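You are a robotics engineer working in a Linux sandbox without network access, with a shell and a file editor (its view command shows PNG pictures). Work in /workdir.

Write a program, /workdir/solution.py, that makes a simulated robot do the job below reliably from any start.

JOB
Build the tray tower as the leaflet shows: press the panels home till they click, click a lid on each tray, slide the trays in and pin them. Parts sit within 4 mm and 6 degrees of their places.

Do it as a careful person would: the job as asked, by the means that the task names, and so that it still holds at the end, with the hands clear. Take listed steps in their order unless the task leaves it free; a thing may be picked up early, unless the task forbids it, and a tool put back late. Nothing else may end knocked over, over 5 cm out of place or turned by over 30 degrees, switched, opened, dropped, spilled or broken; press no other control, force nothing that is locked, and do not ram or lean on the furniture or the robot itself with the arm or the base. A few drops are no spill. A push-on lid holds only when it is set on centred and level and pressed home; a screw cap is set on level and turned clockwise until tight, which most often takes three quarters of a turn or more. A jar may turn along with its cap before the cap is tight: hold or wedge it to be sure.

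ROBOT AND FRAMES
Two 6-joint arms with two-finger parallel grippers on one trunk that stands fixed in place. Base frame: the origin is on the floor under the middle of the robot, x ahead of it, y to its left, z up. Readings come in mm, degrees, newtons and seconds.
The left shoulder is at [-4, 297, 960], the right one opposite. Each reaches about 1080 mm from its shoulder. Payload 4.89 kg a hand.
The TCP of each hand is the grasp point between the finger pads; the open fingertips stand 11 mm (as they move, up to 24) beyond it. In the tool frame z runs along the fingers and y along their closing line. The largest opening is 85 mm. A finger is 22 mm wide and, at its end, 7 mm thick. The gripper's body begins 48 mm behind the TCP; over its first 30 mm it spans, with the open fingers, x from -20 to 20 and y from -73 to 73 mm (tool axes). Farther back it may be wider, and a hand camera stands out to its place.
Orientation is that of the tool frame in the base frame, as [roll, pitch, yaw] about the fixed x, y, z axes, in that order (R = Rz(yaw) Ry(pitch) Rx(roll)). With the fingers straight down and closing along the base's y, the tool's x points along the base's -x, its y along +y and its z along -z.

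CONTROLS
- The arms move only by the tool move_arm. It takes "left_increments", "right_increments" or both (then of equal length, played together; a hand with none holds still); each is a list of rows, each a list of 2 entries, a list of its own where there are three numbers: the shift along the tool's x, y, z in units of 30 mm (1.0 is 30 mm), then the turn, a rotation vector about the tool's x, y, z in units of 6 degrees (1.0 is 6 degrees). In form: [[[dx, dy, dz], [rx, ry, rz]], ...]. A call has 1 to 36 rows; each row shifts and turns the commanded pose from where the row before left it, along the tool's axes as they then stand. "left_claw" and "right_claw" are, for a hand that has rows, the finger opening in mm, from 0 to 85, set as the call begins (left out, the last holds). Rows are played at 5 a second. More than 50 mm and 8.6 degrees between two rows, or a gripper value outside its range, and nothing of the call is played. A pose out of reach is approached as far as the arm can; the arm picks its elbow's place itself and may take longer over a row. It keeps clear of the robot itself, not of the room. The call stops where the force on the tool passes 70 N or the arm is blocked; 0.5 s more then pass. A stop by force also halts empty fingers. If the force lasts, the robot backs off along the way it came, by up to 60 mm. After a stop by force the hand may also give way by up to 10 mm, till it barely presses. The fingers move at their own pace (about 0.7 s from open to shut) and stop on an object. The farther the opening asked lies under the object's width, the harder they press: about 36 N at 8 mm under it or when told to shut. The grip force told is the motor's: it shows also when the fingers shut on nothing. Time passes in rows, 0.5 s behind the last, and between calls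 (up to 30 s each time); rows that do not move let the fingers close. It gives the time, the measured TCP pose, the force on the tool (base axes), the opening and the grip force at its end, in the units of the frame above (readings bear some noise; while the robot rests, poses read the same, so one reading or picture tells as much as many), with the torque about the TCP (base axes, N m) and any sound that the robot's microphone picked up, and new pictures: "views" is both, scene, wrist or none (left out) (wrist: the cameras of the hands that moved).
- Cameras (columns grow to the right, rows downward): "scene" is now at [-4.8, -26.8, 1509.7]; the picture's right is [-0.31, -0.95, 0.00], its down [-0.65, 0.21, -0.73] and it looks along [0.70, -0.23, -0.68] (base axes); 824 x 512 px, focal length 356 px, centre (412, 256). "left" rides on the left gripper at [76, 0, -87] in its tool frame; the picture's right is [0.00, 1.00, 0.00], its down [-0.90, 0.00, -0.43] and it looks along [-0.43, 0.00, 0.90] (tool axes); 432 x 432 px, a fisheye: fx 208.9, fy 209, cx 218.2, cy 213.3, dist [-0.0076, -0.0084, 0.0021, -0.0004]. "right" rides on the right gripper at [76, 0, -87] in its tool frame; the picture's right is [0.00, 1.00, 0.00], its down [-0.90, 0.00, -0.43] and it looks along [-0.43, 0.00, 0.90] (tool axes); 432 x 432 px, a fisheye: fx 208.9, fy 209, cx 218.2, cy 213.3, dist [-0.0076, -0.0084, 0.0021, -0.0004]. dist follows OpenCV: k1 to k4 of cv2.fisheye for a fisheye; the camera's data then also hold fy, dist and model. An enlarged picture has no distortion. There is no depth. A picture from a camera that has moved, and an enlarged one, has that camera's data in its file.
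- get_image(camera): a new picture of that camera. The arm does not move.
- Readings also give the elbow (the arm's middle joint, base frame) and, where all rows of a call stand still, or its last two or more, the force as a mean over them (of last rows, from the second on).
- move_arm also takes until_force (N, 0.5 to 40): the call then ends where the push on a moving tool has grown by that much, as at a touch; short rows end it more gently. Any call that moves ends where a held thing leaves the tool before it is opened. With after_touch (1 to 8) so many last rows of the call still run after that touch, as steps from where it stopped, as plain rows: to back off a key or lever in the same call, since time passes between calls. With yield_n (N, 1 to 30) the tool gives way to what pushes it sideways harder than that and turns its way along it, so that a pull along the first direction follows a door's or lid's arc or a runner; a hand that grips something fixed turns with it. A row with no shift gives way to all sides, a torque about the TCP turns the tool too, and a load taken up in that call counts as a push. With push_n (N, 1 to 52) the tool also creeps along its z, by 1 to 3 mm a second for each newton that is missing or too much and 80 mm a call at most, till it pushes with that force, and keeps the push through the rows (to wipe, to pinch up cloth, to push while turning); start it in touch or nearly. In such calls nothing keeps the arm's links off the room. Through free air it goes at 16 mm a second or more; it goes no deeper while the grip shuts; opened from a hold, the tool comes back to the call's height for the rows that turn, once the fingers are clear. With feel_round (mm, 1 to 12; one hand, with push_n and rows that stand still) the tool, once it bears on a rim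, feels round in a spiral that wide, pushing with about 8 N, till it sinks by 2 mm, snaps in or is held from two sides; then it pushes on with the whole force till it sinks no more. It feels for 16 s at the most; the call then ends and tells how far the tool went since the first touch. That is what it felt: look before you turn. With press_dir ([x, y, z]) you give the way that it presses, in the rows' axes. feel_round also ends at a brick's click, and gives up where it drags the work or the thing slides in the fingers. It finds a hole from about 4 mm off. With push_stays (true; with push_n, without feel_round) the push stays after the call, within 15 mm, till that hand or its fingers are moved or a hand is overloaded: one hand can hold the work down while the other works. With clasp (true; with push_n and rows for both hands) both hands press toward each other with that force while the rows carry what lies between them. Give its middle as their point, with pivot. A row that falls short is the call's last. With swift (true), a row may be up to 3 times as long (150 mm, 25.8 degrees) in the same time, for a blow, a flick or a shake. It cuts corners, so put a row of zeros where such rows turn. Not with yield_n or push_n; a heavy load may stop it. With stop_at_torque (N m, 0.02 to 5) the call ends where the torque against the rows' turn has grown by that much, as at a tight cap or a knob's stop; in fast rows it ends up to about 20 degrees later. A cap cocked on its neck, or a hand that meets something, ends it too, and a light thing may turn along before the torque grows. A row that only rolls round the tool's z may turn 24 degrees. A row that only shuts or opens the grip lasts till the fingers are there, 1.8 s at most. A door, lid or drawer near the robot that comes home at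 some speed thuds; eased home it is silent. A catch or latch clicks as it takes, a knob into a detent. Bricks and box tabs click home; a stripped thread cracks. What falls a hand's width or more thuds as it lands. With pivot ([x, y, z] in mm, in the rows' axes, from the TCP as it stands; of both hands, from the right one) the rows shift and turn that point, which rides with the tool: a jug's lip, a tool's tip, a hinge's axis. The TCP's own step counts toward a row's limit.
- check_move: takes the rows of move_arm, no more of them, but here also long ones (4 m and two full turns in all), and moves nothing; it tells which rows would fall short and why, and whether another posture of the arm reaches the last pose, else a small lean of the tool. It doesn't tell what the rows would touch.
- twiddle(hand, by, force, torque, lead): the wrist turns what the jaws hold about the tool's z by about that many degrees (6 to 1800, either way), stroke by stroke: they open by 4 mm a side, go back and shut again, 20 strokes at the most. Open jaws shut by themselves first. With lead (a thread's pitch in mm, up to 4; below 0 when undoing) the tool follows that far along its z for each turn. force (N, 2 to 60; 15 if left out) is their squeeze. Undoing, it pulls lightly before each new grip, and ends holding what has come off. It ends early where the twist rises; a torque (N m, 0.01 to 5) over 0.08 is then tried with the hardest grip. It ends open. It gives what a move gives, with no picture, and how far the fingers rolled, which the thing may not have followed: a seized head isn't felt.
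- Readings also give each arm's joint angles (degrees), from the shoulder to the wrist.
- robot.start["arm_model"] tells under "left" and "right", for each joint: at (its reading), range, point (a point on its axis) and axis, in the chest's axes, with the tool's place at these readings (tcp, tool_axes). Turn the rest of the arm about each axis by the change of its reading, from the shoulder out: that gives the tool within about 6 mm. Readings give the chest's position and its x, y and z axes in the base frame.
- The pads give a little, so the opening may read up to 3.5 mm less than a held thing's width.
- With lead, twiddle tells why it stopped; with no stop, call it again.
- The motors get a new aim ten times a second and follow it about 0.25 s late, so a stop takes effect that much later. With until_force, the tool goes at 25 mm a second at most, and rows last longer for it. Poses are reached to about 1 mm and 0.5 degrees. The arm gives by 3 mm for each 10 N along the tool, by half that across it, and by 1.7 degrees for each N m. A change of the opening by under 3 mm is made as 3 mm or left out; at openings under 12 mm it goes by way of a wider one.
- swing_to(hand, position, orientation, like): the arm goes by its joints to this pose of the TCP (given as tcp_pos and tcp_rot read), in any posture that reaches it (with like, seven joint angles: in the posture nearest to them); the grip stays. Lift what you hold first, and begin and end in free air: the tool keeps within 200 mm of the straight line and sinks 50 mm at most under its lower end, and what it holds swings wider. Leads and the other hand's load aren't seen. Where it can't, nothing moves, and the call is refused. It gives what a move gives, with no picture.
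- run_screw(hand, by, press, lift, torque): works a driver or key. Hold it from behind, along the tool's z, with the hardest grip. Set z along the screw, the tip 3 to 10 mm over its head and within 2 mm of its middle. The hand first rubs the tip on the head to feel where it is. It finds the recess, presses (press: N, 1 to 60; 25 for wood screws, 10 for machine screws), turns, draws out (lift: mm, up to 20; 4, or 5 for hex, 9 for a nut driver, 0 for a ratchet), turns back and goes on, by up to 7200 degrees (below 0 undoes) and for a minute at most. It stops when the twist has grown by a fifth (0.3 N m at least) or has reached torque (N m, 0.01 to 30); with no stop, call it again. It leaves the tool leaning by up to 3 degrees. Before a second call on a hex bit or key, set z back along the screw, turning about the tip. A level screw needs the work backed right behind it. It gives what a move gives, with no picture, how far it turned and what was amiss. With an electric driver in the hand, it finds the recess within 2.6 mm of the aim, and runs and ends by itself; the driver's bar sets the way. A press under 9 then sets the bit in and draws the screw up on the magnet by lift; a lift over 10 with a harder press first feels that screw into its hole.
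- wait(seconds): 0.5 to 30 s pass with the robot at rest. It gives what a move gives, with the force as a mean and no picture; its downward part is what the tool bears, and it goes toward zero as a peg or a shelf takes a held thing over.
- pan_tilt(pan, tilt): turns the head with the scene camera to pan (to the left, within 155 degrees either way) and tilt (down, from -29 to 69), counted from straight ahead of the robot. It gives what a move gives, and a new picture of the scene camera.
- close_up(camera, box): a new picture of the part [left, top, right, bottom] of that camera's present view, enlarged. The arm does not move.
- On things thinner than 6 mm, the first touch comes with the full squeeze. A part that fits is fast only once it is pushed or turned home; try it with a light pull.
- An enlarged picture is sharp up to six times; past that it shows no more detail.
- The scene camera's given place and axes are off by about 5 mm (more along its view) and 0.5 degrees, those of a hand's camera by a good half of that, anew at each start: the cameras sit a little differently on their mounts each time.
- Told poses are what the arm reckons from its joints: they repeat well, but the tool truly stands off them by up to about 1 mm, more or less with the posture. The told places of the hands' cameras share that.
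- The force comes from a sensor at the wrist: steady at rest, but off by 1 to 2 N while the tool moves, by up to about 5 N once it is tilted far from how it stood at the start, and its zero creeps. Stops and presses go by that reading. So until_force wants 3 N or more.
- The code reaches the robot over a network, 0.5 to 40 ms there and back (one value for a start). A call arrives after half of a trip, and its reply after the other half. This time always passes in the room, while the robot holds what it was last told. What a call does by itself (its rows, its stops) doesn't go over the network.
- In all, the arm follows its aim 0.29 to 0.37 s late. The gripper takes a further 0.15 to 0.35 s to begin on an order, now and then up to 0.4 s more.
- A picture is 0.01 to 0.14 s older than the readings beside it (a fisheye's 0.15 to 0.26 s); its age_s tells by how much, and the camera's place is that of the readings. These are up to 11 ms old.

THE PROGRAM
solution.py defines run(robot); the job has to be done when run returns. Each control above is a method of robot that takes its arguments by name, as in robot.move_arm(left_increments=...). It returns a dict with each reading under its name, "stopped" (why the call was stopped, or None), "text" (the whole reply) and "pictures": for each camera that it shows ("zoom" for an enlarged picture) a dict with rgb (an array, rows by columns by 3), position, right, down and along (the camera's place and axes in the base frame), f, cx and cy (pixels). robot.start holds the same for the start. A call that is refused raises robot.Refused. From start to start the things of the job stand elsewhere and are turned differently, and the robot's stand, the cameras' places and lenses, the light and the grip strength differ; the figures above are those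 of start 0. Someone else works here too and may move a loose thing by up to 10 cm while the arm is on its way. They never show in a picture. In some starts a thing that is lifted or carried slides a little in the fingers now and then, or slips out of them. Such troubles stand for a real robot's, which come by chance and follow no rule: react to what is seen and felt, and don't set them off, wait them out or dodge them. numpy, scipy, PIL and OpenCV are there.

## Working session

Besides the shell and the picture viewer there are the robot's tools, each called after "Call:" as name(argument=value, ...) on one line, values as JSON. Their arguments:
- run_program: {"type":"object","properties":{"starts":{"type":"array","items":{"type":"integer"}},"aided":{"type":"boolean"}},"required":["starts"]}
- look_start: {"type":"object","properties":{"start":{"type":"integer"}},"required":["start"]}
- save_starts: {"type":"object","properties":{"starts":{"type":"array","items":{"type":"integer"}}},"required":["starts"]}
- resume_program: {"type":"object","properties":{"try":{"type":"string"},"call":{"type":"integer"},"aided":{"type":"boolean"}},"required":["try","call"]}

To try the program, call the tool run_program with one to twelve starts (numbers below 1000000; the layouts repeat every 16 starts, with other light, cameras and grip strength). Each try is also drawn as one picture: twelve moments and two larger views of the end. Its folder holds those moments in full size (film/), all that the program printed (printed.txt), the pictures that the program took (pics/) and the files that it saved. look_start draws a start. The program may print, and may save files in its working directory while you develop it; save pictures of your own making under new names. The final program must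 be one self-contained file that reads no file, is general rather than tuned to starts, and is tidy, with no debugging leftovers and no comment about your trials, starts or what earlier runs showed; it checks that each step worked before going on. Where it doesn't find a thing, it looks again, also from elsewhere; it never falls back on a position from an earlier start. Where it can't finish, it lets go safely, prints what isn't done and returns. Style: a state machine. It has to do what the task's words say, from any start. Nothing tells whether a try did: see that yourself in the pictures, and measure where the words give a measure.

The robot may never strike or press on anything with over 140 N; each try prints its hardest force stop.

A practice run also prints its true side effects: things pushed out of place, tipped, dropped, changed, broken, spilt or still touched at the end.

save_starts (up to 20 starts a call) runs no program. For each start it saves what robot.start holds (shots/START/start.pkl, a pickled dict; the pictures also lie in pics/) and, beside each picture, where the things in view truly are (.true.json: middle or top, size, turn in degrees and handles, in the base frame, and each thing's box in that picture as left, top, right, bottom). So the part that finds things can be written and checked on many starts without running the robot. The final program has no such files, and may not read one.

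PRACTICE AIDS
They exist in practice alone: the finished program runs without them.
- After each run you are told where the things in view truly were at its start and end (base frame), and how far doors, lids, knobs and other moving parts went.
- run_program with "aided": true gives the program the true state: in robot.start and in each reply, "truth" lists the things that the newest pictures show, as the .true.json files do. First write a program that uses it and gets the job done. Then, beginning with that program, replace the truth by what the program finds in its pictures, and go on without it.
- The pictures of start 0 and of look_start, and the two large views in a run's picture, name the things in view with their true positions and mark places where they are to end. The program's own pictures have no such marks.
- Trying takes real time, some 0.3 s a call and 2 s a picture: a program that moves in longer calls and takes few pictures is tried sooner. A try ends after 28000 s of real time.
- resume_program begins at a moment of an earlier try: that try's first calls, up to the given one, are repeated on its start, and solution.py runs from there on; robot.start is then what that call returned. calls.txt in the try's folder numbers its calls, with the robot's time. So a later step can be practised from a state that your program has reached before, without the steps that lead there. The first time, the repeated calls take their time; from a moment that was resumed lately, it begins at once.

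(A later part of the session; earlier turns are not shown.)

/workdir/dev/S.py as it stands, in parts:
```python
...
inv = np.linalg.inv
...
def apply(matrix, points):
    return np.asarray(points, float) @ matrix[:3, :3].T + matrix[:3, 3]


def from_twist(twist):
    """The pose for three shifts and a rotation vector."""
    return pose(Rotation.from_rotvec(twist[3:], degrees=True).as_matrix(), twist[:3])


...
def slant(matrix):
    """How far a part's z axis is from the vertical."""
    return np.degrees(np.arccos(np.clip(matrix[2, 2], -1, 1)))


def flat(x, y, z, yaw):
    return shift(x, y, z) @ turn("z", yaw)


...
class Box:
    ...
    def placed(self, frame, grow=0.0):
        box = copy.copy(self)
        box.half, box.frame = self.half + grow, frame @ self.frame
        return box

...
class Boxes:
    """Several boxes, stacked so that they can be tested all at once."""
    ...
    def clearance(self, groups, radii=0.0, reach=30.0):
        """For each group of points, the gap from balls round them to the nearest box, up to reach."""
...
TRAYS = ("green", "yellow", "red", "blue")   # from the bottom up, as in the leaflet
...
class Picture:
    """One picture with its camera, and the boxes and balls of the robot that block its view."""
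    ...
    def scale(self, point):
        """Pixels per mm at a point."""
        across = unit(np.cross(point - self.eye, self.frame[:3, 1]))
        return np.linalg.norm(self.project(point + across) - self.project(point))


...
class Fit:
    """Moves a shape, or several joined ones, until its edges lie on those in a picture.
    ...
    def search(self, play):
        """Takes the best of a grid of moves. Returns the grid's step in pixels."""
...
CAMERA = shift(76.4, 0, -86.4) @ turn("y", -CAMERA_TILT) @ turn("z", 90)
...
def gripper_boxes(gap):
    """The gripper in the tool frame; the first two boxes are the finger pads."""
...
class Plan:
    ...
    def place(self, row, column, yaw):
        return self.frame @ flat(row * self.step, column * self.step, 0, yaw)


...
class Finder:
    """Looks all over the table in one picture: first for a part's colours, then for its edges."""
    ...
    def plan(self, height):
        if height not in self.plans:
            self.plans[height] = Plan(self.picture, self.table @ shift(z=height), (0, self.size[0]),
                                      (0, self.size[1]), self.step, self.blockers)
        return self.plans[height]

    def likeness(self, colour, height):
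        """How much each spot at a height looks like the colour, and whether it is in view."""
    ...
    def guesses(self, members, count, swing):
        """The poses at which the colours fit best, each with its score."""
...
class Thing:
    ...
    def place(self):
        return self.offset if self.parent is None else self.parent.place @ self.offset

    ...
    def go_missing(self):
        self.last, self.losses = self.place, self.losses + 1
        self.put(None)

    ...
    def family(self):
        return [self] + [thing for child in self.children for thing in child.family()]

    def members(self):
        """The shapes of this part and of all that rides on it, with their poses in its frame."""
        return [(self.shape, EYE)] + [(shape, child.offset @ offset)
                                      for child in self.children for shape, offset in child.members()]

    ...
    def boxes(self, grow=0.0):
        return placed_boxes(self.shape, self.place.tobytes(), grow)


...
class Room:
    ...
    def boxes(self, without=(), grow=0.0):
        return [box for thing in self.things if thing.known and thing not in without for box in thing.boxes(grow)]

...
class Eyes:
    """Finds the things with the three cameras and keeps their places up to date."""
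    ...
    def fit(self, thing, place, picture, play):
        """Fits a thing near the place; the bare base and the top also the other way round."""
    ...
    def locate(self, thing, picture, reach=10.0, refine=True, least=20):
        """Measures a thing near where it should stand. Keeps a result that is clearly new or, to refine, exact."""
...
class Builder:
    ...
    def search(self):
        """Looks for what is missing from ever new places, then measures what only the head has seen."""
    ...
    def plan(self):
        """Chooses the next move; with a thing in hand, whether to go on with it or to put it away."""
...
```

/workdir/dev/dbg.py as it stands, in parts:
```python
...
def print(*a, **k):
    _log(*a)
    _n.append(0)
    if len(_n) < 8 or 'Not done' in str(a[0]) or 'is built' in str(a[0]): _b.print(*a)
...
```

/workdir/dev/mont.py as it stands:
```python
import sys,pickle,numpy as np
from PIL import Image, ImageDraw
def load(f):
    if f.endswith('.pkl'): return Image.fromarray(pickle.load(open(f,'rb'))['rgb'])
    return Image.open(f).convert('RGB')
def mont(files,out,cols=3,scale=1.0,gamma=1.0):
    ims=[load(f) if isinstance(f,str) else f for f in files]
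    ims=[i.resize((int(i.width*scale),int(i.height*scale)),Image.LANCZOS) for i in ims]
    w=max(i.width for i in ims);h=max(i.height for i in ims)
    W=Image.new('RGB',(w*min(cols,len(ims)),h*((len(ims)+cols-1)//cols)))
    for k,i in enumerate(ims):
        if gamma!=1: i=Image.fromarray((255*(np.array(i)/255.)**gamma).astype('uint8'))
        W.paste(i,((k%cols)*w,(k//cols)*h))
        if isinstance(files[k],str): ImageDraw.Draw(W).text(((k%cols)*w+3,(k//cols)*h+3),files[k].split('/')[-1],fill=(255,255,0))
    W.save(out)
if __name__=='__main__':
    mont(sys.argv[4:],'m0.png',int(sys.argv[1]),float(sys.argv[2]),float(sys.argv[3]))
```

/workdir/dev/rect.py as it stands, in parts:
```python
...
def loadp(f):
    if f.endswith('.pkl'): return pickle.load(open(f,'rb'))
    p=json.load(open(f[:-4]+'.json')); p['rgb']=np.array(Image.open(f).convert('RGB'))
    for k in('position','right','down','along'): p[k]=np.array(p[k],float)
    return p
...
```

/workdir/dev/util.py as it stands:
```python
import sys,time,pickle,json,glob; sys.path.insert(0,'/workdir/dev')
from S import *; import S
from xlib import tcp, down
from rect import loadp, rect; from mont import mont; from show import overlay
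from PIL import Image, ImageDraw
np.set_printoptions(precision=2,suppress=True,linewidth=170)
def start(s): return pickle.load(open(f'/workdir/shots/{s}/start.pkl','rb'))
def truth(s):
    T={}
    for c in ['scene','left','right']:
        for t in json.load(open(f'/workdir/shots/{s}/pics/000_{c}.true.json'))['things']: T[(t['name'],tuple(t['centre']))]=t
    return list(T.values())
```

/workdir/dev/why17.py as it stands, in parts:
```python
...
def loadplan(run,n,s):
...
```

View /workdir/m0.png

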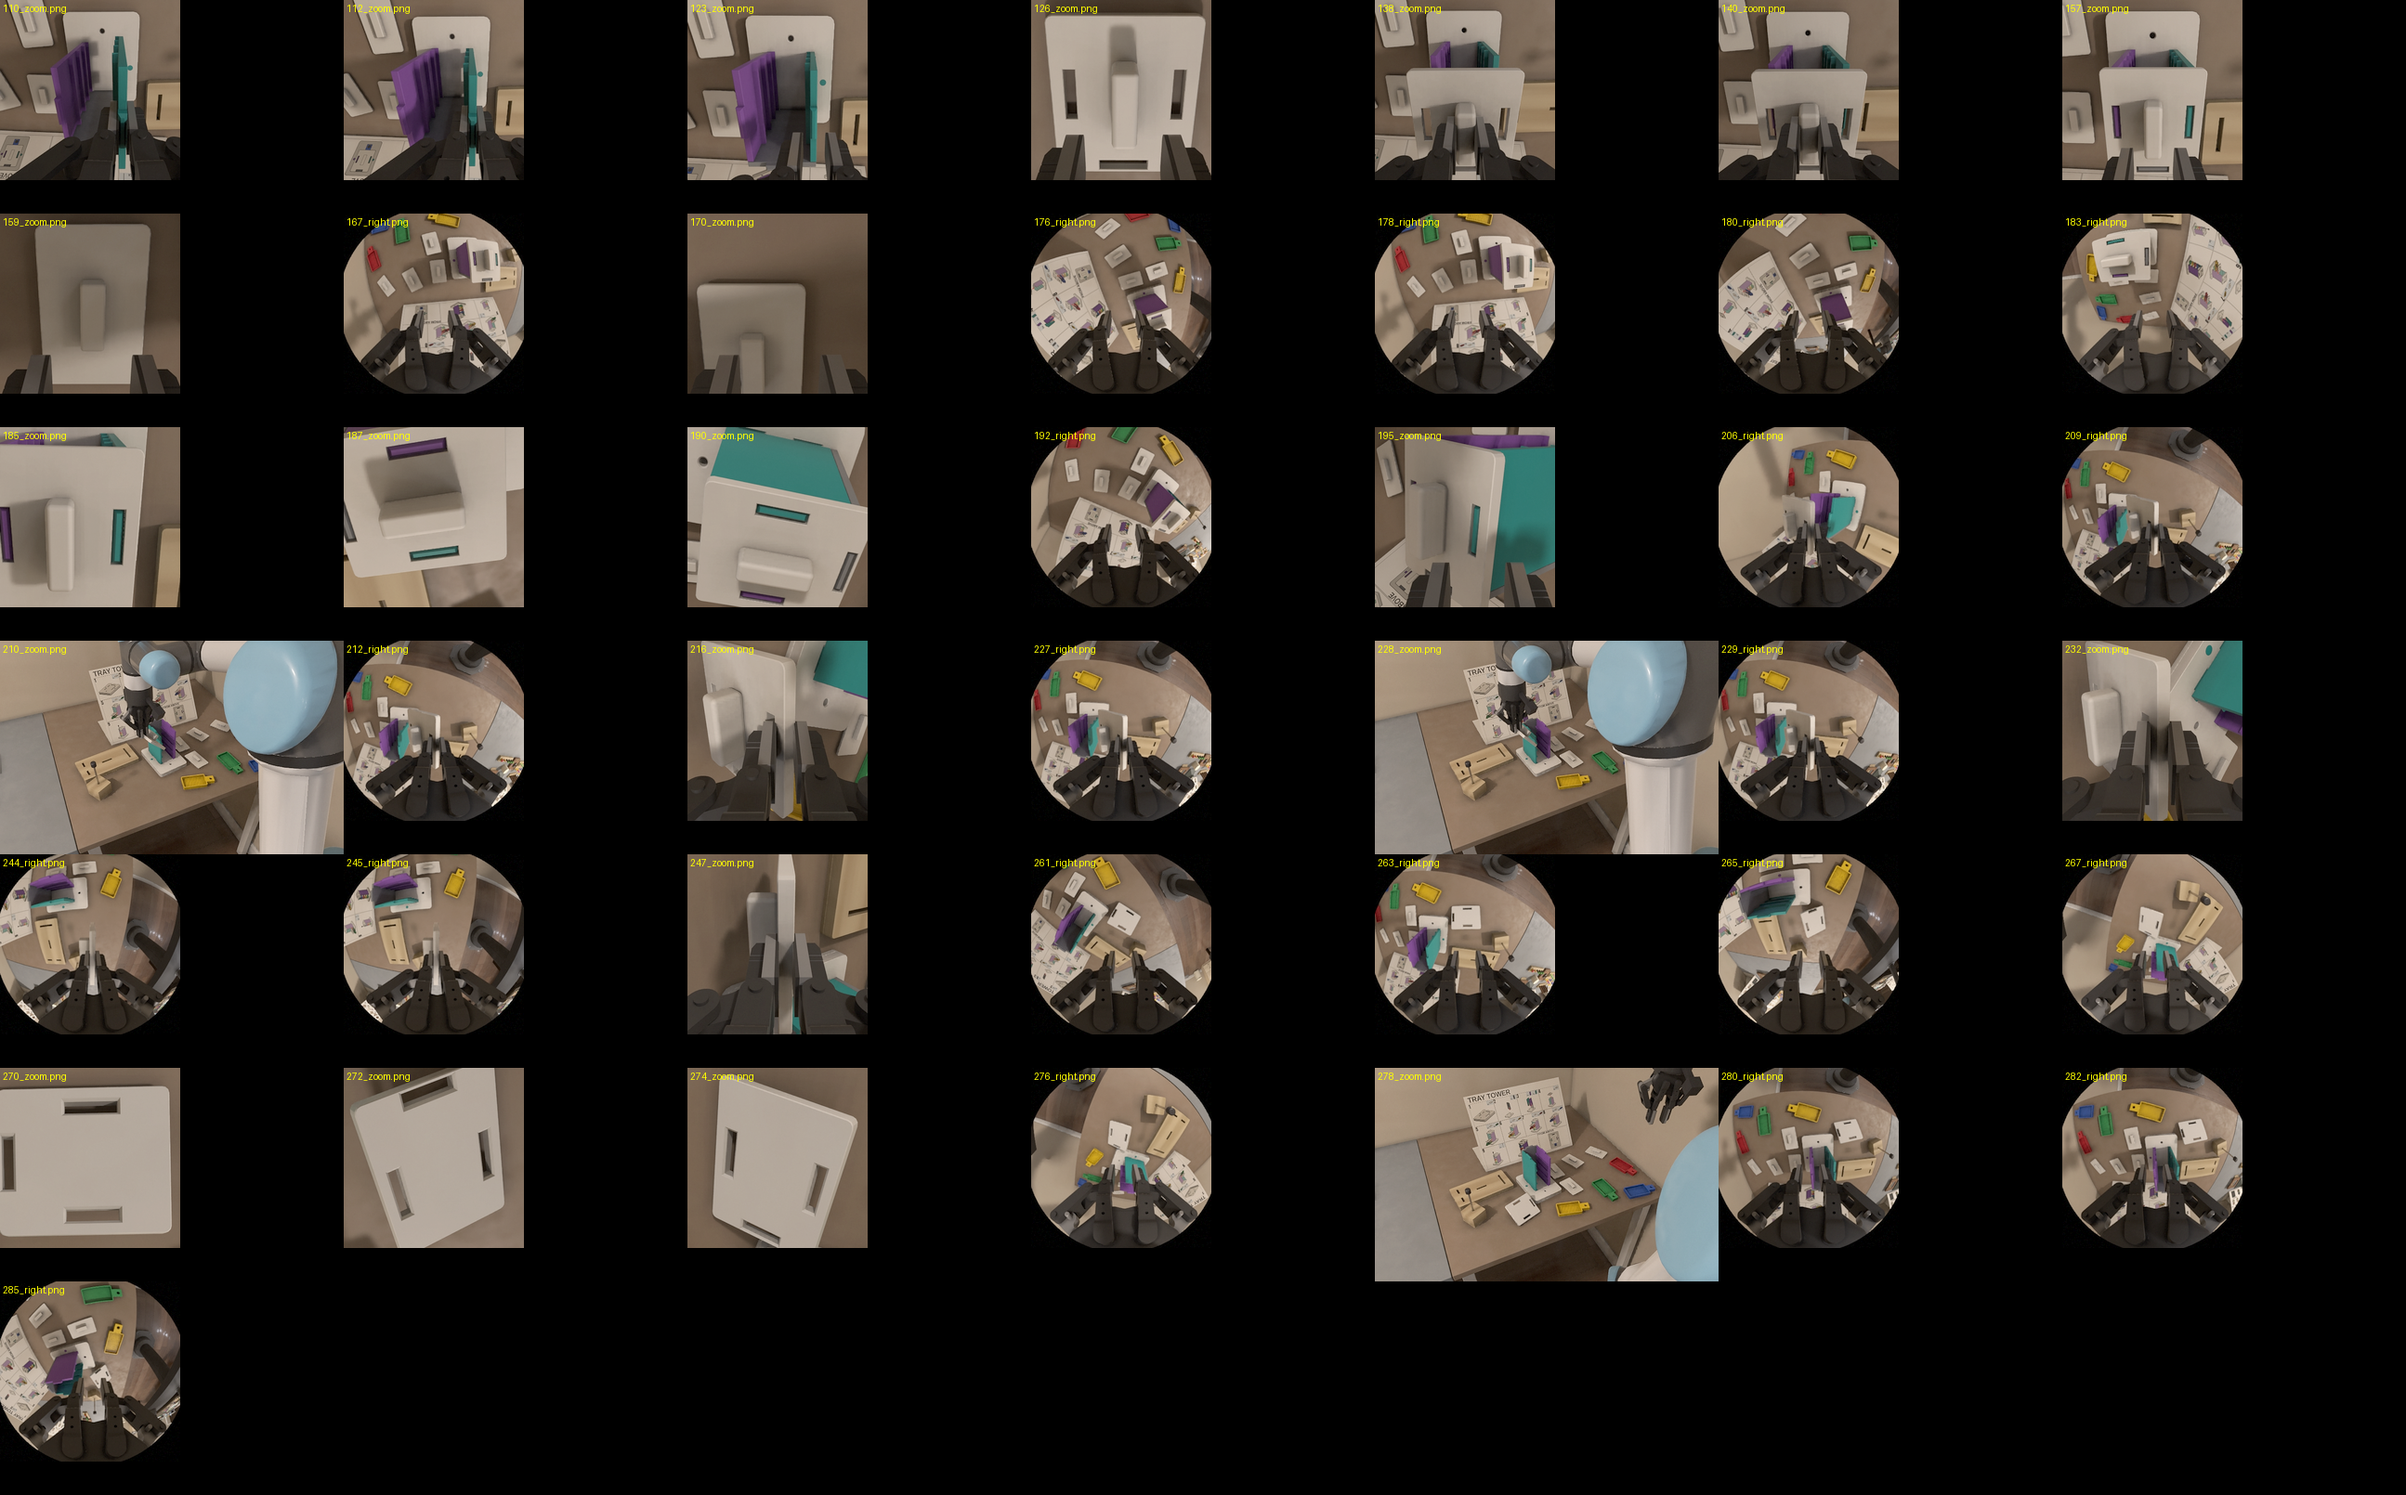

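```bash
cd /workdir && cat src/c_vision.py; cat dev/rect.py | head -20; grep "calibrated" runs/048_start307/log.txt; ls runs/048_start307/p*.pkl; cat runs/047_start307/pics/185_zoom.json; echo; cat runs/047_start307/pics/176_right.json
```

```text
# ---------------------------------------------------------------- pictures and edge fitting

class Picture:
    """One picture with its camera, and the boxes and balls of the robot that block its view."""

    def __init__(self, data, correction=EYE, boxes=(), balls=None):
        self.rgb = np.asarray(data["rgb"], np.float32)
        axes = np.array([data["right"], data["down"], data["along"]], float).T
        self.told = pose(Rotation.from_matrix(axes).as_matrix(), data["position"])
        self.frame = self.told @ correction
        self.focal = np.array([data["f"], data.get("fy", data["f"])])
        self.middle = np.array([data["cx"], data["cy"]]) - 0.5
        self.bend = data["dist"] if data.get("model") == "fisheye" else None
        self.boxes = list(boxes)
        self.balls = np.zeros((0, 4)) if balls is None else balls

    @property
    def eye(self):
        return self.frame[:3, 3]

    def project(self, points):
        local = (np.asarray(points, float) - self.eye) @ self.frame[:3, :3]
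        if self.bend is None:
            return self.middle + self.focal * local[..., :2] / np.maximum(local[..., 2:], 1e-3)
        off = np.maximum(np.hypot(local[..., 0], local[..., 1]), 1e-9)
        angle = np.arctan2(off, local[..., 2])
        angle = angle * (1 + sum(k * angle ** (2 * i + 2) for i, k in enumerate(self.bend)))
        return self.middle + self.focal * local[..., :2] * (angle / off)[..., None]

    def inside(self, pixels, border=2):
        size = np.array(self.rgb.shape[1::-1])
        within = np.all((pixels >= border) & (pixels <= size - 1 - border), axis=-1)
        if self.bend is not None:
            within &= np.linalg.norm(pixels - self.middle, axis=-1) < 1.1 * self.focal[0]
        return within

    def hidden(self, points, boxes=()):
        covered = Boxes(itertools.chain(self.boxes, boxes)).crossed(points, self.eye)
        ways = unit(points - self.eye)
        for ball in self.balls:
            to_ball = ball[:3] - self.eye
            along = ways @ to_ball
            covered |= (along > 0) & (to_ball @ to_ball - along ** 2 < ball[3] ** 2)
        return covered

    def sample(self, pixels):
        pixels = np.clip(pixels, -10, 5000).astype(np.float32)
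        return cv2.remap(self.rgb, pixels[..., 0], pixels[..., 1], cv2.INTER_LINEAR, borderMode=cv2.BORDER_REPLICATE)

    def scale(self, point):
        """Pixels per mm at a point."""
        across = unit(np.cross(point - self.eye, self.frame[:3, 1]))
        return np.linalg.norm(self.project(point + across) - self.project(point))


class Trace:
    """How strong an edge the picture shows across each visible edge point of a placed shape.

    joined are the boxes of the shapes that move with it; blockers are all others.
    """

    def __init__(self, shape, place, picture, joined, blockers, reach, frame):
        points = apply(place, shape.points)
        to_eye = unit(picture.eye - points)
        tangents, face_a, face_b = (ways @ place[:3, :3].T for ways in (shape.tangents, shape.face_a, shape.face_b))
        across = unit(np.cross(tangents, to_eye))
        bulge = shape.bulge[:, None]
        points = points + bulge * across
        face_a = np.where(bulge != 0, unit(bulge * across + to_eye), face_a)
        face_b = np.where(bulge != 0, unit(bulge * across - to_eye), face_b)
        sees_a, sees_b = dot(face_a, to_eye) > 0, dot(face_b, to_eye) > 0
        pixels = picture.project(points)
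        across *= np.sign(dot(across, face_a + face_b))[:, None]
        own = Boxes(box.placed(place) for box in shape.boxes)
        beside = points + 0.8 * across
        outline = (sees_a ^ sees_b) & ~own.crossed(beside - 300 * to_eye, beside + 300 * to_eye)
        keep = np.where(shape.outline_only, outline, sees_a | sees_b) & picture.inside(pixels, 4)
        keep &= ~own.crossed(points + 0.05 * across + 3 * to_eye, picture.eye)
        keep[keep] = ~picture.hidden((points + 0.5 * to_eye)[keep], joined + blockers)
        self.outline = outline[keep]
        self.silhouette = self.outline & ~Boxes(joined).crossed(beside[keep], (beside - 300 * to_eye)[keep])
        self.reach, self.count = reach, int(keep.sum())
        if not self.count:
            return
        points, pixels = points[keep], pixels[keep]
        along = unit(picture.project(points + tangents[keep]) - pixels)
        normal = along[:, ::-1] * (1, -1)
        normal *= -np.sign(dot(picture.project(points + across[keep]) - pixels, normal))[:, None]
        self.pixels, self.normal = pixels, normal
        self.slopes = np.stack([dot(picture.project(apply(frame @ from_twist(0.01 * step) @ inv(frame), points))
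                                    - pixels, normal) / 0.01 for step in np.eye(6)], axis=1)
        steps = np.arange(-reach - 2, reach + 3)
        line = pixels[:, None] + steps[None, :, None] * normal[:, None]
        colours = sum(picture.sample(line + side * along[:, None]) for side in (-1.5, -0.5, 0.5, 1.5)) / 4
        self.change = colours[:, 2:] - colours[:, :-2]
        level = cv2.blur(colours, (9, 1), borderType=cv2.BORDER_REPLICATE)[:, 1:-1]
        contrast = self.change / ((level + level.mean(axis=-1, keepdims=True)) / 2 + 10)
        tinted = (contrast @ shape.tints[keep].transpose(0, 2, 1)).max(axis=-1)
        self.strength = np.where(self.outline[:, None], np.maximum(tinted, 0), np.abs(contrast.mean(axis=-1)))

    def votes(self, twists, slack):
        """The mean edge strength that each of the small moves would meet."""
        strength = np.minimum(self.strength / 0.35, 1).astype(np.float32)
        strength = cv2.GaussianBlur(cv2.dilate(strength, np.ones((1, 2 * slack + 1))), (0, 1), 0.5 * slack + 0.5)
        rows = np.arange(self.count)[::max(1, self.count // 150)]
        offsets = np.rint(twists @ self.slopes[rows].T).astype(int) + self.reach + 1
        return strength[rows, np.clip(offsets, 0, strength.shape[1] - 1)].mean(axis=1)

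    def offsets(self):
        """For each point, the pixels to its edge and how clear that edge is."""
        inner = self.strength[:, 1:-1]
        peaks = (inner >= self.strength[:, :-2]) & (inner >= self.strength[:, 2:])
        steps = np.arange(-self.reach, self.reach + 1)
        best = np.argmax(inner * peaks / (1 + (steps / (0.7 * self.reach)) ** 2), axis=1)
        rows = np.arange(self.count)
        clear = inner[rows, best] * peaks[rows, best]
        near = self.change[rows[:, None], best[:, None] + np.arange(3)]
        before, middle, after = dot(near, unit(near[:, 1])[:, None]).T
        fine = np.clip(0.5 * (after - before) / np.maximum(2 * middle - before - after, 1e-3), -1, 1)
        return steps[best] + fine, np.clip((clear - 0.04) / 0.1, 0, 1)


class Fit:
    """Moves a shape, or several joined ones, until its edges lie on those in a picture.

    The moves are shifts along and turns about the axes of frame. play gives for each of the six how far it
    may be off; the whole play is searched first. quality is the share of the silhouette that is then found,
    agreement the share of all edges, and telling that of the edges which a shift along x or z would move.
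    spread tells how exact each of the six values is.
    """

    def __init__(self, members, place, picture, play, blockers=(), frame=None, more_pictures=()):
        self.members, self.place, self.blockers = members, place, list(blockers)
        self.pictures = [picture, *more_pictures]
        self.play = np.array(play, float)
        self.mount = EYE if frame is None else inv(place) @ frame
        exactness = 0.8 if more_pictures else 0.4   # how true a shape is; views from several sides differ a little
        self.grain = np.clip(exactness * picture.scale(place[:3, 3]), 1, 6)
        self.quality, self.agreement, self.telling, self.count, self.silhouette = 0.0, 0.0, 0.0, 0, 0
        self.spread = np.full(6, np.inf)
        for share in (1, 0.25):
            if self.search(share * self.play) < 3 * self.grain:
                break
        self.refine()

    @property
    def match(self):
        return (self.quality + self.agreement) / 2

    def traces(self, reach):
        boxes = [[box.placed(self.place @ offset) for box in shape.boxes] for shape, offset in self.members]
        found = [Trace(shape, self.place @ offset, picture, sum(boxes[:i] + boxes[i + 1:], []), self.blockers,
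                       reach, self.place @ self.mount)
                 for picture in self.pictures for i, (shape, offset) in enumerate(self.members)]
        return [trace for trace in found if trace.count]

    def move(self, twist):
        self.place = self.place @ self.mount @ from_twist(twist) @ inv(self.mount)

    def search(self, play):
        """Takes the best of a grid of moves. Returns the grid's step in pixels."""
        traces = self.traces(1)
        if not traces:
            return 0.0
        sweep = np.percentile(np.abs(np.vstack([trace.slopes for trace in traces])), 90, axis=0) * play
        wide = np.argsort(-sweep)[:4]
        step = max(1.5, sweep[wide].max() / 10)
        ticks = [np.linspace(-1, 1, 2 * min(int(sweep[i] / step), 2 if i == wide[3] else 10) + 1) * play[i]
                 if i in wide and sweep[i] > step else [0.0] for i in range(6)]
        twists = np.stack(np.meshgrid(*ticks), axis=-1).reshape(-1, 6)
        traces = self.traces(int(min(120, 1.5 * sweep[wide].max() + 4)))
        votes = sum(trace.count * trace.votes(twists, int(step / 2)) for trace in traces)
        votes *= 1 - 0.03 * np.sum((twists / play) ** 2, axis=1)
        self.move(twists[np.argmax(votes)])
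        return step

    def refine(self):
        start = self.place
        for reach in (5, 3, 2, 2):
            traces = self.traces(round(reach * self.grain))
            self.count = sum(trace.count for trace in traces)
            if self.count < 8:
                return
            offsets, clear = np.hstack([trace.offsets() for trace in traces])
            offsets, slopes = offsets / self.grain, np.vstack([trace.slopes for trace in traces]) / self.grain
            moved = to_twist(inv(start @ self.mount) @ self.place @ self.mount)
            twist = np.zeros(6)
            for width in (1.0, 0.5, 0.3, 0.25, 0.25):
                weights = clear / (1 + ((offsets - slopes @ twist) / (width * reach)) ** 2) ** 2
                normal = slopes.T @ (slopes * weights[:, None]) + np.diag(self.play ** -2)
                twist = np.linalg.solve(normal, slopes.T @ (weights * offsets) - moved / self.play ** 2)
            self.move(twist)
        good = (np.abs(offsets - slopes @ twist) < 1.2) & (clear > 0.5)
        silhouette = np.hstack([trace.silhouette for trace in traces])
        self.silhouette = int(silhouette.sum())
        self.quality = good[silhouette].sum() / max(self.silhouette, 1)
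        self.agreement = good.mean()
        weights = slopes[:, 0] ** 2 + slopes[:, 2] ** 2
        self.telling = good @ weights / weights.sum()
        self.spread = np.sqrt(np.diag(np.linalg.inv(normal)))
import numpy as np, cv2, pickle, sys, json
sys.path.insert(0,'/workdir/dev')
from xlib import *
from PIL import Image, ImageDraw
def loadp(f):
    if f.endswith('.pkl'): return pickle.load(open(f,'rb'))
    p=json.load(open(f[:-4]+'.json')); p['rgb']=np.array(Image.open(f).convert('RGB'))
    for k in('position','right','down','along'): p[k]=np.array(p[k],float)
    return p
def proj(p,P):
    v=(np.asarray(P)-p['position'])@np.array([p['right'],p['down'],p['along']]).T
    if p.get('model')=='fisheye':
        r=np.hypot(v[...,0],v[...,1]); th=np.arctan2(r,v[...,2]); k=p['dist']
        td=th*(1+k[0]*th**2+k[1]*th**4+k[2]*th**6+k[3]*th**8)
        return np.stack([p['cx']+p['f']*td*v[...,0]/r,p['cy']+p['fy']*td*v[...,1]/r],-1)
    z=np.maximum(v[...,2],1e-3)
    return np.stack([p['cx']+p['f']*v[...,0]/z,p['cy']+p['f']*v[...,1]/z],-1)
def rect(p,T,xr,yr,s,grid=10,gamma=.7,off=0.5):
    xs=np.arange(xr[0],xr[1],1/s);ys=np.arange(yr[1],yr[0],-1/s)
    X,Y=np.meshgrid(xs,ys); P=X[...,None]*T[:3,0]+Y[...,None]*T[:3,1]+T[:3,3]
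   calibrated right [-2.02  1.82 -1.48 -0.07 -0.07  0.07  1.04  1.98 -1.02 -0.07] 1.76 
runs/048_start307/p008.pkl
runs/048_start307/p013.pkl
runs/048_start307/p018.pkl
runs/048_start307/p023.pkl
runs/048_start307/p028.pkl
runs/048_start307/p034.pkl
runs/048_start307/p041.pkl
runs/048_start307/p047.pkl
runs/048_start307/p054.pkl
runs/048_start307/p060.pkl
runs/048_start307/p064.pkl
runs/048_start307/p071.pkl
runs/048_start307/p077.pkl
runs/048_start307/p081.pkl
runs/048_start307/p088.pkl
{"position": [694.6, -335.3, 1110.7], "right": [-0.1271, 0.9919, -0.0047], "down": [0.8575, 0.1122, 0.5021], "along": [0.4985, 0.0598, -0.8648], "f": 938.3, "cx": 214.4, "cy": 505.2, "age_s": 0.233}
{"position": [818.6, -519.2, 1074.5], "right": [-0.9745, 0.2242, -0.0053], "down": [0.201, 0.8838, 0.4225], "along": [0.0994, 0.4106, -0.9063], "f": 208.9, "cx": 218.2, "cy": 213.3, "fy": 209.0, "dist": [-0.0076, -0.0084, 0.0021, -0.0004], "model": "fisheye", "age_s": 0.234}
```

```bash
cd /workdir/dev && cat > x11.py <<'E'
exec(open('why17.py').read().split("\nif __name__")[0])
import v
name,pl=loadplan('048_start307',28,307); room=pl.room; parts=pl.parts; h=pl.hands[1]
corr=from_twist(np.array([-2.02,1.82,-1.48,-0.07,-0.07,0.07]))
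def P(n,gap=29):
    d=loadp(glob.glob(f'/workdir/runs/047_start307/pics/{n:03d}_*.png')[0]); p=Picture(d,corr)
    p.boxes=[b.placed(p.told@inv(CAMERA),1.5) for b in gripper_boxes(gap)[:-1]]; return p
eyes=Eyes(h.link,room,parts,pl.hands)
lid=min((t for t in room.things if t.kind=='lid'),key=lambda t:np.linalg.norm(t.place[:2,3]-(832,-461)))
if __name__=='__main__':
    print(name,lid.name,lid.place[:3,3],[t.name for t in parts['base'].family()])
    print(eyes.locate(parts['base'],P(157)),parts['base'].place[:3,3])
    for n in (167,170):
        p=P(n); f=eyes.fit(lid,lid.place,p,(10,10,1.5,.1,.1,5.3)); print(n,'locate',p.scale(lid.place[:3,3]),f.match,f.silhouette,f.place[:3,3])
    lid.go_missing()
    for n in (167,176,178,180,183,192,261,263,280):
        p=P(n); F=Finder(p,room.table.place,room.boxes(lid.family(),2)); out=[]
        for sc,pc in F.guesses(lid.members(),4,180):
            f=Fit(lid.members(),pc,p,(14,14,4,.3,.3,9),F.blockers); out.append(f'{sc:.2f} {pc[:2,3].round()} m{f.match:.2f} n{f.silhouette}')
        T=flat(803,-450,740,-85); f=Fit(lid.members(),T,p,(5,5,2,.3,.3,3),F.blockers)
        print(n,f'true m{f.match:.2f} n{f.silhouette} clear {Boxes(F.blockers).clearance(T[None,None,:3,3])[0]:.0f} like {F.likeness("white",4)[tuple((apply(inv(room.table.place),T[:3,3]+(0,15,0))[:2]/4).astype(int))]}',out)
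E
python3 x11.py; cd ..; python3 dev/mont.py 3 1.0 0.8 runs/047_start307/pics/{167,176,178,180,183,192}_right.png
```

```text
green lid 2 [ 831.81 -461.86  739.92] ['base', 'top', 'back', 'purple', 'teal']
Sight.THERE [ 747.83 -346.85  739.73]
167 locate 0.6207571114485281 0.48684210526315785 102 [ 829.25 -448.24  739.98]
170 locate 4.5741299301812175 0.04380724810832338 81 [ 832.43 -468.37  739.88]
167 true m1.00 n108 clear 30 like [0.06 1.  ] ['0.67 [730.   1.] m0.39 n23', '0.67 [730.   1.] m0.39 n23', '0.66 [734.   9.] m0.00 n21', '0.66 [734.   9.] m0.00 n22']
176 true m1.00 n108 clear 30 like [0.03 1.  ] ['0.29 [538. -79.] m0.77 n35', '0.29 [538. -79.] m0.77 n35', '0.26 [ 558. -107.] m0.35 n64', '0.26 [ 558. -107.] m0.35 n64']
178 true m0.97 n102 clear 30 like [0.06 1.  ] ['0.59 [750.  -3.] m0.26 n28', '0.59 [750.  -3.] m0.29 n28', '0.54 [762.   1.] m0.28 n17', '0.54 [762.   1.] m0.28 n17']
180 true m0.99 n108 clear 30 like [0.07 1.  ] ['0.31 [ 638. -199.] m0.00 n31', '0.31 [ 638. -199.] m0.00 n31', '0.31 [538. -27.] m0.86 n30', '0.31 [538. -27.] m0.86 n30']
183 true m1.00 n62 clear 30 like [0. 0.] ['0.24 [ 539. -771.] m0.07 n71', '0.24 [ 539. -771.] m0.07 n71', '0.23 [ 934. -527.] m1.00 n31', '0.23 [ 934. -527.] m1.00 n31']
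192 true m0.97 n102 clear 30 like [0.04 1.  ] ['0.54 [626.  21.] m0.53 n49', '0.54 [626.  21.] m0.53 n49', '0.51 [630.  25.] m0.22 n63', '0.51 [630.  25.] m0.22 n63']
261 true m1.00 n100 clear 30 like [0.02 1.  ] ['0.73 [ 654. -255.] m0.39 n102', '0.73 [ 654. -255.] m0.40 n102', '0.71 [ 642. -211.] m0.41 n102', '0.71 [ 642. -211.] m0.41 n102']
263 true m1.00 n38 clear 30 like [0. 0.] ['0.74 [ 638. -219.] m0.61 n102', '0.74 [ 638. -219.] m0.62 n102', '0.73 [ 654. -263.] m0.64 n100', '0.73 [ 654. -263.] m0.65 n100']
280 true m0.95 n51 clear 30 like [0. 0.] ['0.72 [ 650. -255.] m0.61 n102', '0.72 [ 650. -255.] m0.61 n102', '0.68 [ 638. -211.] m0.46 n102', '0.68 [ 638. -211.] m0.46 n102']
```

View /workdir/m0.png

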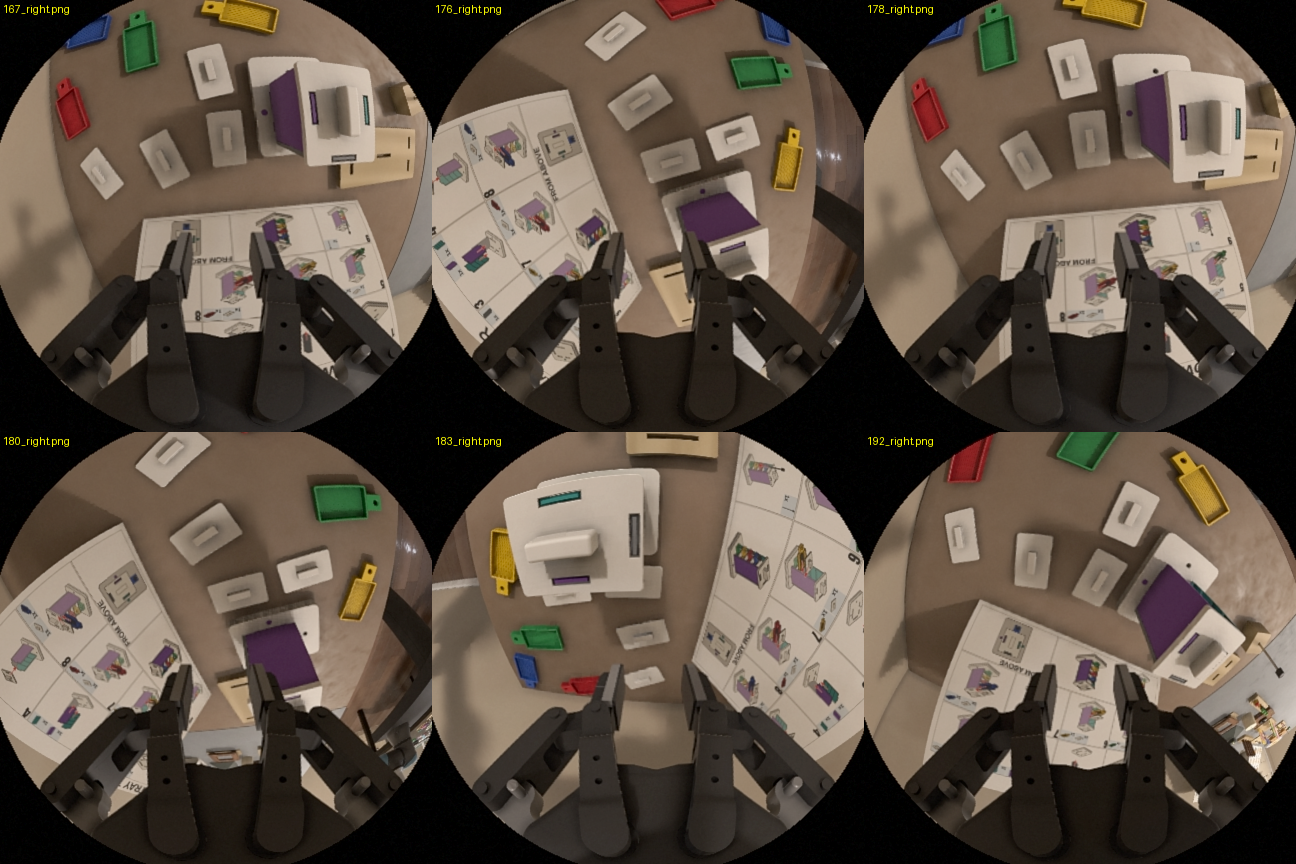

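```bash
cd /workdir/dev && cat tfind.py; echo -----; cat tfall.py; echo -----; cat world.py | head -40; nproc; ls ../runs | wc -l; grep -l "^   hunt" ../runs/*/log.txt | wc -l
```

```text
from world import *
def family():
    T={n:Thing(n,SHAPES[n.rstrip('0123')]) for n in ('rack','block',*TRAYS,'leaflet','base','top','lid0','lid1','lid2','lid3',*PANELS,'pin')}
    for n in PANELS: T[n].put(IN_HOLDER[n],T['rack'])
    T['pin'].put(IN_HOLDER['pin'],T['block']); return T
if __name__=='__main__':
  ims=[]
  for s in map(int,sys.argv[2:]):
    try: d=zp(s,sys.argv[1])
    except Exception: continue
    p=pic(d,arms(s)); L=layout(s); T=d['table']; t0=time.time()
    sc=pic(zp(s,'scene'),arms(s)); f=Fit(SHAPES['table'],T,[sc],(15,15,.1,.1,.1,2)); out=f'{s} table {to_twist(inv(T)@f.place)[[0,1,5]]} q{f.quality:.2f}'; T=f.place
    things=family(); bl=[]; errs={}; fits=[]
    for n,t in things.items():
        if t.parent: continue
        f=Finder(p,T,bl).find(t.members())
        if f is None: errs[n]=None; continue
        t.put(f.place); bl=bl+[b for x in t.family() for b in x.boxes(2)]; fits.append(f)
        if n=='leaflet': errs[n]=(to_twist(inv(T)@f.place)[[0,1,5]],f.quality); continue
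        ref=min((v for k,v in L.items() if k[:3]==n[:3] and (n[:3]=='lid' or k==n)),key=lambda v:np.linalg.norm(v[:3,3]-f.place[:3,3]))
        a=wrap(heading(f.place)-heading(ref)); per={'lid':180,'blo':90}.get(n[:3],360); a=(a+per/2)%per-per/2
        errs[n]=(np.r_[(f.place-ref)[:2,3],a],f.quality)
    b=errs['base'][0]*(1,1,0) if errs['base'] else 0
    print(out,f'{time.time()-t0:.1f}s base',b); print('   ',' '.join(f'{n[:4]}:'+('NONE' if e is None else '%.0f,%.0f,%.0f/%.1f'%(*(e[0]-(b if n!='leaflet' else 0)),e[1])) for n,e in errs.items()))
    F=copy.copy(fits[0]); F.members=[(sh,t.place@o) for t in things.values() if t.parent is None and t.offset is not None for sh,o in t.members()]+[(SHAPES['table'],T)]; F.place=EYE; F.blockers=[]
    ims.append(overlay(S,F,zoom=1 if sys.argv[1]=='zoom' else 2))
  mont(ims[:4],'/workdir/m0.png',2)
-----
from tplan import *
from multiprocessing import Pool
def setup(s):
    link,parts,room,hands=world(s); T=room.table.place
    for h,out,off,z in ((hands[0],380,55 if heading(T)>20 else 30,1200),(hands[1],380,8,1200)):
        P=flat(h.foot[0],h.foot[1],z,heading(T)+off)@shift(x=out); y=apply(inv(T),P[:3,3])[1]; P=T@shift(y=max(0,230-y))@inv(T)@P
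        h.rests_at(shift(*P[:3,3])@pointing(heading(T))); h.aim=h.rest
    pl=Planner(room,parts,hands); pl.favourite=min(hands,key=lambda h:np.linalg.norm(h.foot-apply(T,(200,330,0)))); pl.favourite.calibrated=True
    return parts,room,hands,pl
def do(m,pl):
    m.thing.put(m.seat.offset,m.seat.parent); m.thing.fallen=m.seat.parent is None and m.thing.kind in HOLDERS
    pl.favourite=m.hand; m.hand.calibrated=True
    if m.seat.parent is pl.base: m.thing.fitted=True
def drop(t,room,rng,pl):
    a=t.place[:3,3]; b=pl.base.place[:3,3]; others=Boxes(room.boxes([t])); t.fallen=True
    g=np.array(list(itertools.product((-3,3),np.linspace(-1,1,12)*t.shape.boxes[0].half[1],np.linspace(0,132,18)))); g=np.vstack([g,t.shape.wire])
    while True:
        c=a+(b-a)*rng.uniform(0,1)+rng.normal(size=3)*60
        t.put(turn('y',rng.choice([90,-90]) if t.kind!='pin' else -90)); P=flat(c[0],c[1],740+2.7*(t.kind=='pin'),rng.uniform(-180,180))@resting(t)
        q=apply(inv(room.table.place)@P,g)
        if q[:,1].min()<3 or q[:,0].min()<10 or q[:,1].max()>833: continue
        for z in (0,18):
            if others.clearance(apply(shift(z=z)@P,g)[None])[0]>-.1:
                if z and others.clearance(apply(shift(z=z-6)@P,t.shape.middle)[None,None])[0]>6: break
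                t.put(shift(z=z)@P); return z
def job(a):
    s,name,seed=a; rng=np.random.default_rng([s,seed,len(name)]); parts,room,hands,pl=setup(s)
    for n in STEPS[:STEPS.index(name)]:
        while not parts[n].fitted: do(pl.next_move(n),pl)
    t=parts[name]; z=drop(t,room,rng,pl); out=f'{s} {name} {seed} z{z} up{t.place[2,0]:+.0f}: '; t0=time.time()
    for k in range(5):
        m=pl.next_move(name)
        if m is None: out+='NONE!!! '+('' if not pl.can_pick([t],0) else 'canpick'); break
        ok=room.route(m.hand,m.hand.aim,shift(*approach(m.thing,m.grasp))@m.thing.place@m.grasp.tool,m.grasp.opening,None)
        out+=describe(m,pl).replace(' l',f' a{m.grasp.lean} l',1)+('' if ok else ' NOWAY!!!')+'; '; do(m,pl)
        if t.fitted: break
    return out+f' {time.time()-t0:.0f}s'
if __name__=='__main__':
    with Pool(2) as P:
        for l in P.imap(job,[(s,n,int(sys.argv[1])) for n in sys.argv[2:] for s in range(16)]): print(l,flush=True)
-----
from util import *
def zp(s,n):
    return pickle.load(open(glob.glob(f'/workdir/runs/01[12]_start{s}/z_{n}.pkl')[0],'rb'))
def poses(tr):
    """truth list -> dict name -> pose"""
    P={}; k=0
    for t in tr:
        n=t['name']; c=t['centre']; F=flat(c[0],c[1],740,t['yaw'])
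        if n=='tower base': P['base']=F
        elif n=='tower top': P['top']=F@shift(y=-4.25)
        elif n=='tray lid': P[f'lid{k}']=F; k+=1
        elif 'drill tray' in n: P[n.split()[0]]=F@shift(y=15)
        elif n=='tower back': P['rack']=F
        elif n=='locking pin': P['block']=F
    return P
def layout(s): return poses(truth(s%16))
def pic(d,arms=None):
    boxes=[];balls=None
    if 'T' in d: boxes=[b.placed(d['T'],1.5) for b in gripper_boxes(d['gap'])[:-1]]
    elif arms:
        boxes=[b.placed(T,4) for T,g in d['hands'].values() for b in gripper_boxes(g)]
        balls=np.vstack([arms[h].solve(T)[2]+(0,0,0,8) for h,(T,g) in d['hands'].items()])
    return Picture(d,EYE,boxes,balls)
def arms(s):
    st=start(s%16); return {h:Arm(st['arm_model'][h],np.array(st['chest position'])) for h in HANDS}
2
157
40
```

```bash
cd /workdir/dev && cat > x12.py <<'E'
from x11 import *
lid.go_missing(); ims=[]
for n in (167,176,192):
    p=P(n); F=Finder(p,room.table.place,room.boxes(lid.family(),2)); pn=F.plan(0); d=pn.logs-F.ground
    for off in ((0,15,0),(0,-15,0),(0,-42,0),(60,0,0),(-60,0,0),(60,-40,0)):
        r,g,b=d[tuple((apply(inv(room.table.place),np.array([803,-450,740])+off)[:2]/4).astype(int))]; print(n,off,np.round([r-g,b-g,(r+g+b)/3],2),end=' | ')
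    print()
E
python3 x12.py
cat > mkset.py <<'E'
from v import *
import re
S_=[]
for f in sorted(glob.glob('/workdir/runs/0[234]*/f*.pkl')):
    d=pickle.load(open(f,'rb'))
    if d['bend'] is None: continue
    s=int(re.search(r'start(\d+)',f).group(1))
    for k,g in enumerate(d['fits']):
        if g['name'][0]=='locate' and g['name'][1].split()[0] in ('lid','top','base')+TRAYS and len(g['members'])==1 and slant(g['place'])<2 and abs(g['place'][2,3]-740)<3:
            S_.append((f.split('/')[3],int(f[-7:-4]),k,s,g['name'][1]))
print(len(S_),len({x[0] for x in S_}),len({x[3] for x in S_})); pickle.dump(S_,open('findset.pkl','wb'))
E
time python3 mkset.py
```

```text
167 (0, 15, 0) [-0.1   0.1   0.05] | 167 (0, -15, 0) [-0.1   0.08  0.16] | 167 (0, -42, 0) [ 0.01 -0.   -0.39] | 167 (60, 0, 0) [-0.01  0.01 -0.01] | 167 (-60, 0, 0) [ 0.02 -0.01 -0.52] | 167 (60, -40, 0) [ 0.01 -0.   -0.2 ] | 
176 (0, 15, 0) [-0.09  0.07 -0.02] | 176 (0, -15, 0) [-0.08  0.07  0.13] | 176 (0, -42, 0) [ 0.02 -0.01 -0.43] | 176 (60, 0, 0) [-0.02  0.01  0.04] | 176 (-60, 0, 0) [ 0.01  0.   -0.5 ] | 176 (60, -40, 0) [-0.01 -0.01 -0.17] | 
192 (0, 15, 0) [-0.09  0.07  0.  ] | 192 (0, -15, 0) [-0.08  0.08  0.15] | 192 (0, -42, 0) [ 0.03 -0.03 -0.46] | 192 (60, 0, 0) [ 0.01  0.01 -0.04] | 192 (-60, 0, 0) [ 0.01 -0.02 -0.61] | 192 (60, -40, 0) [ 0.01 -0.02 -0.21] | 
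4902 50 21
real	0m14.132s
user	0m3.440s
sys	0m1.532s
```

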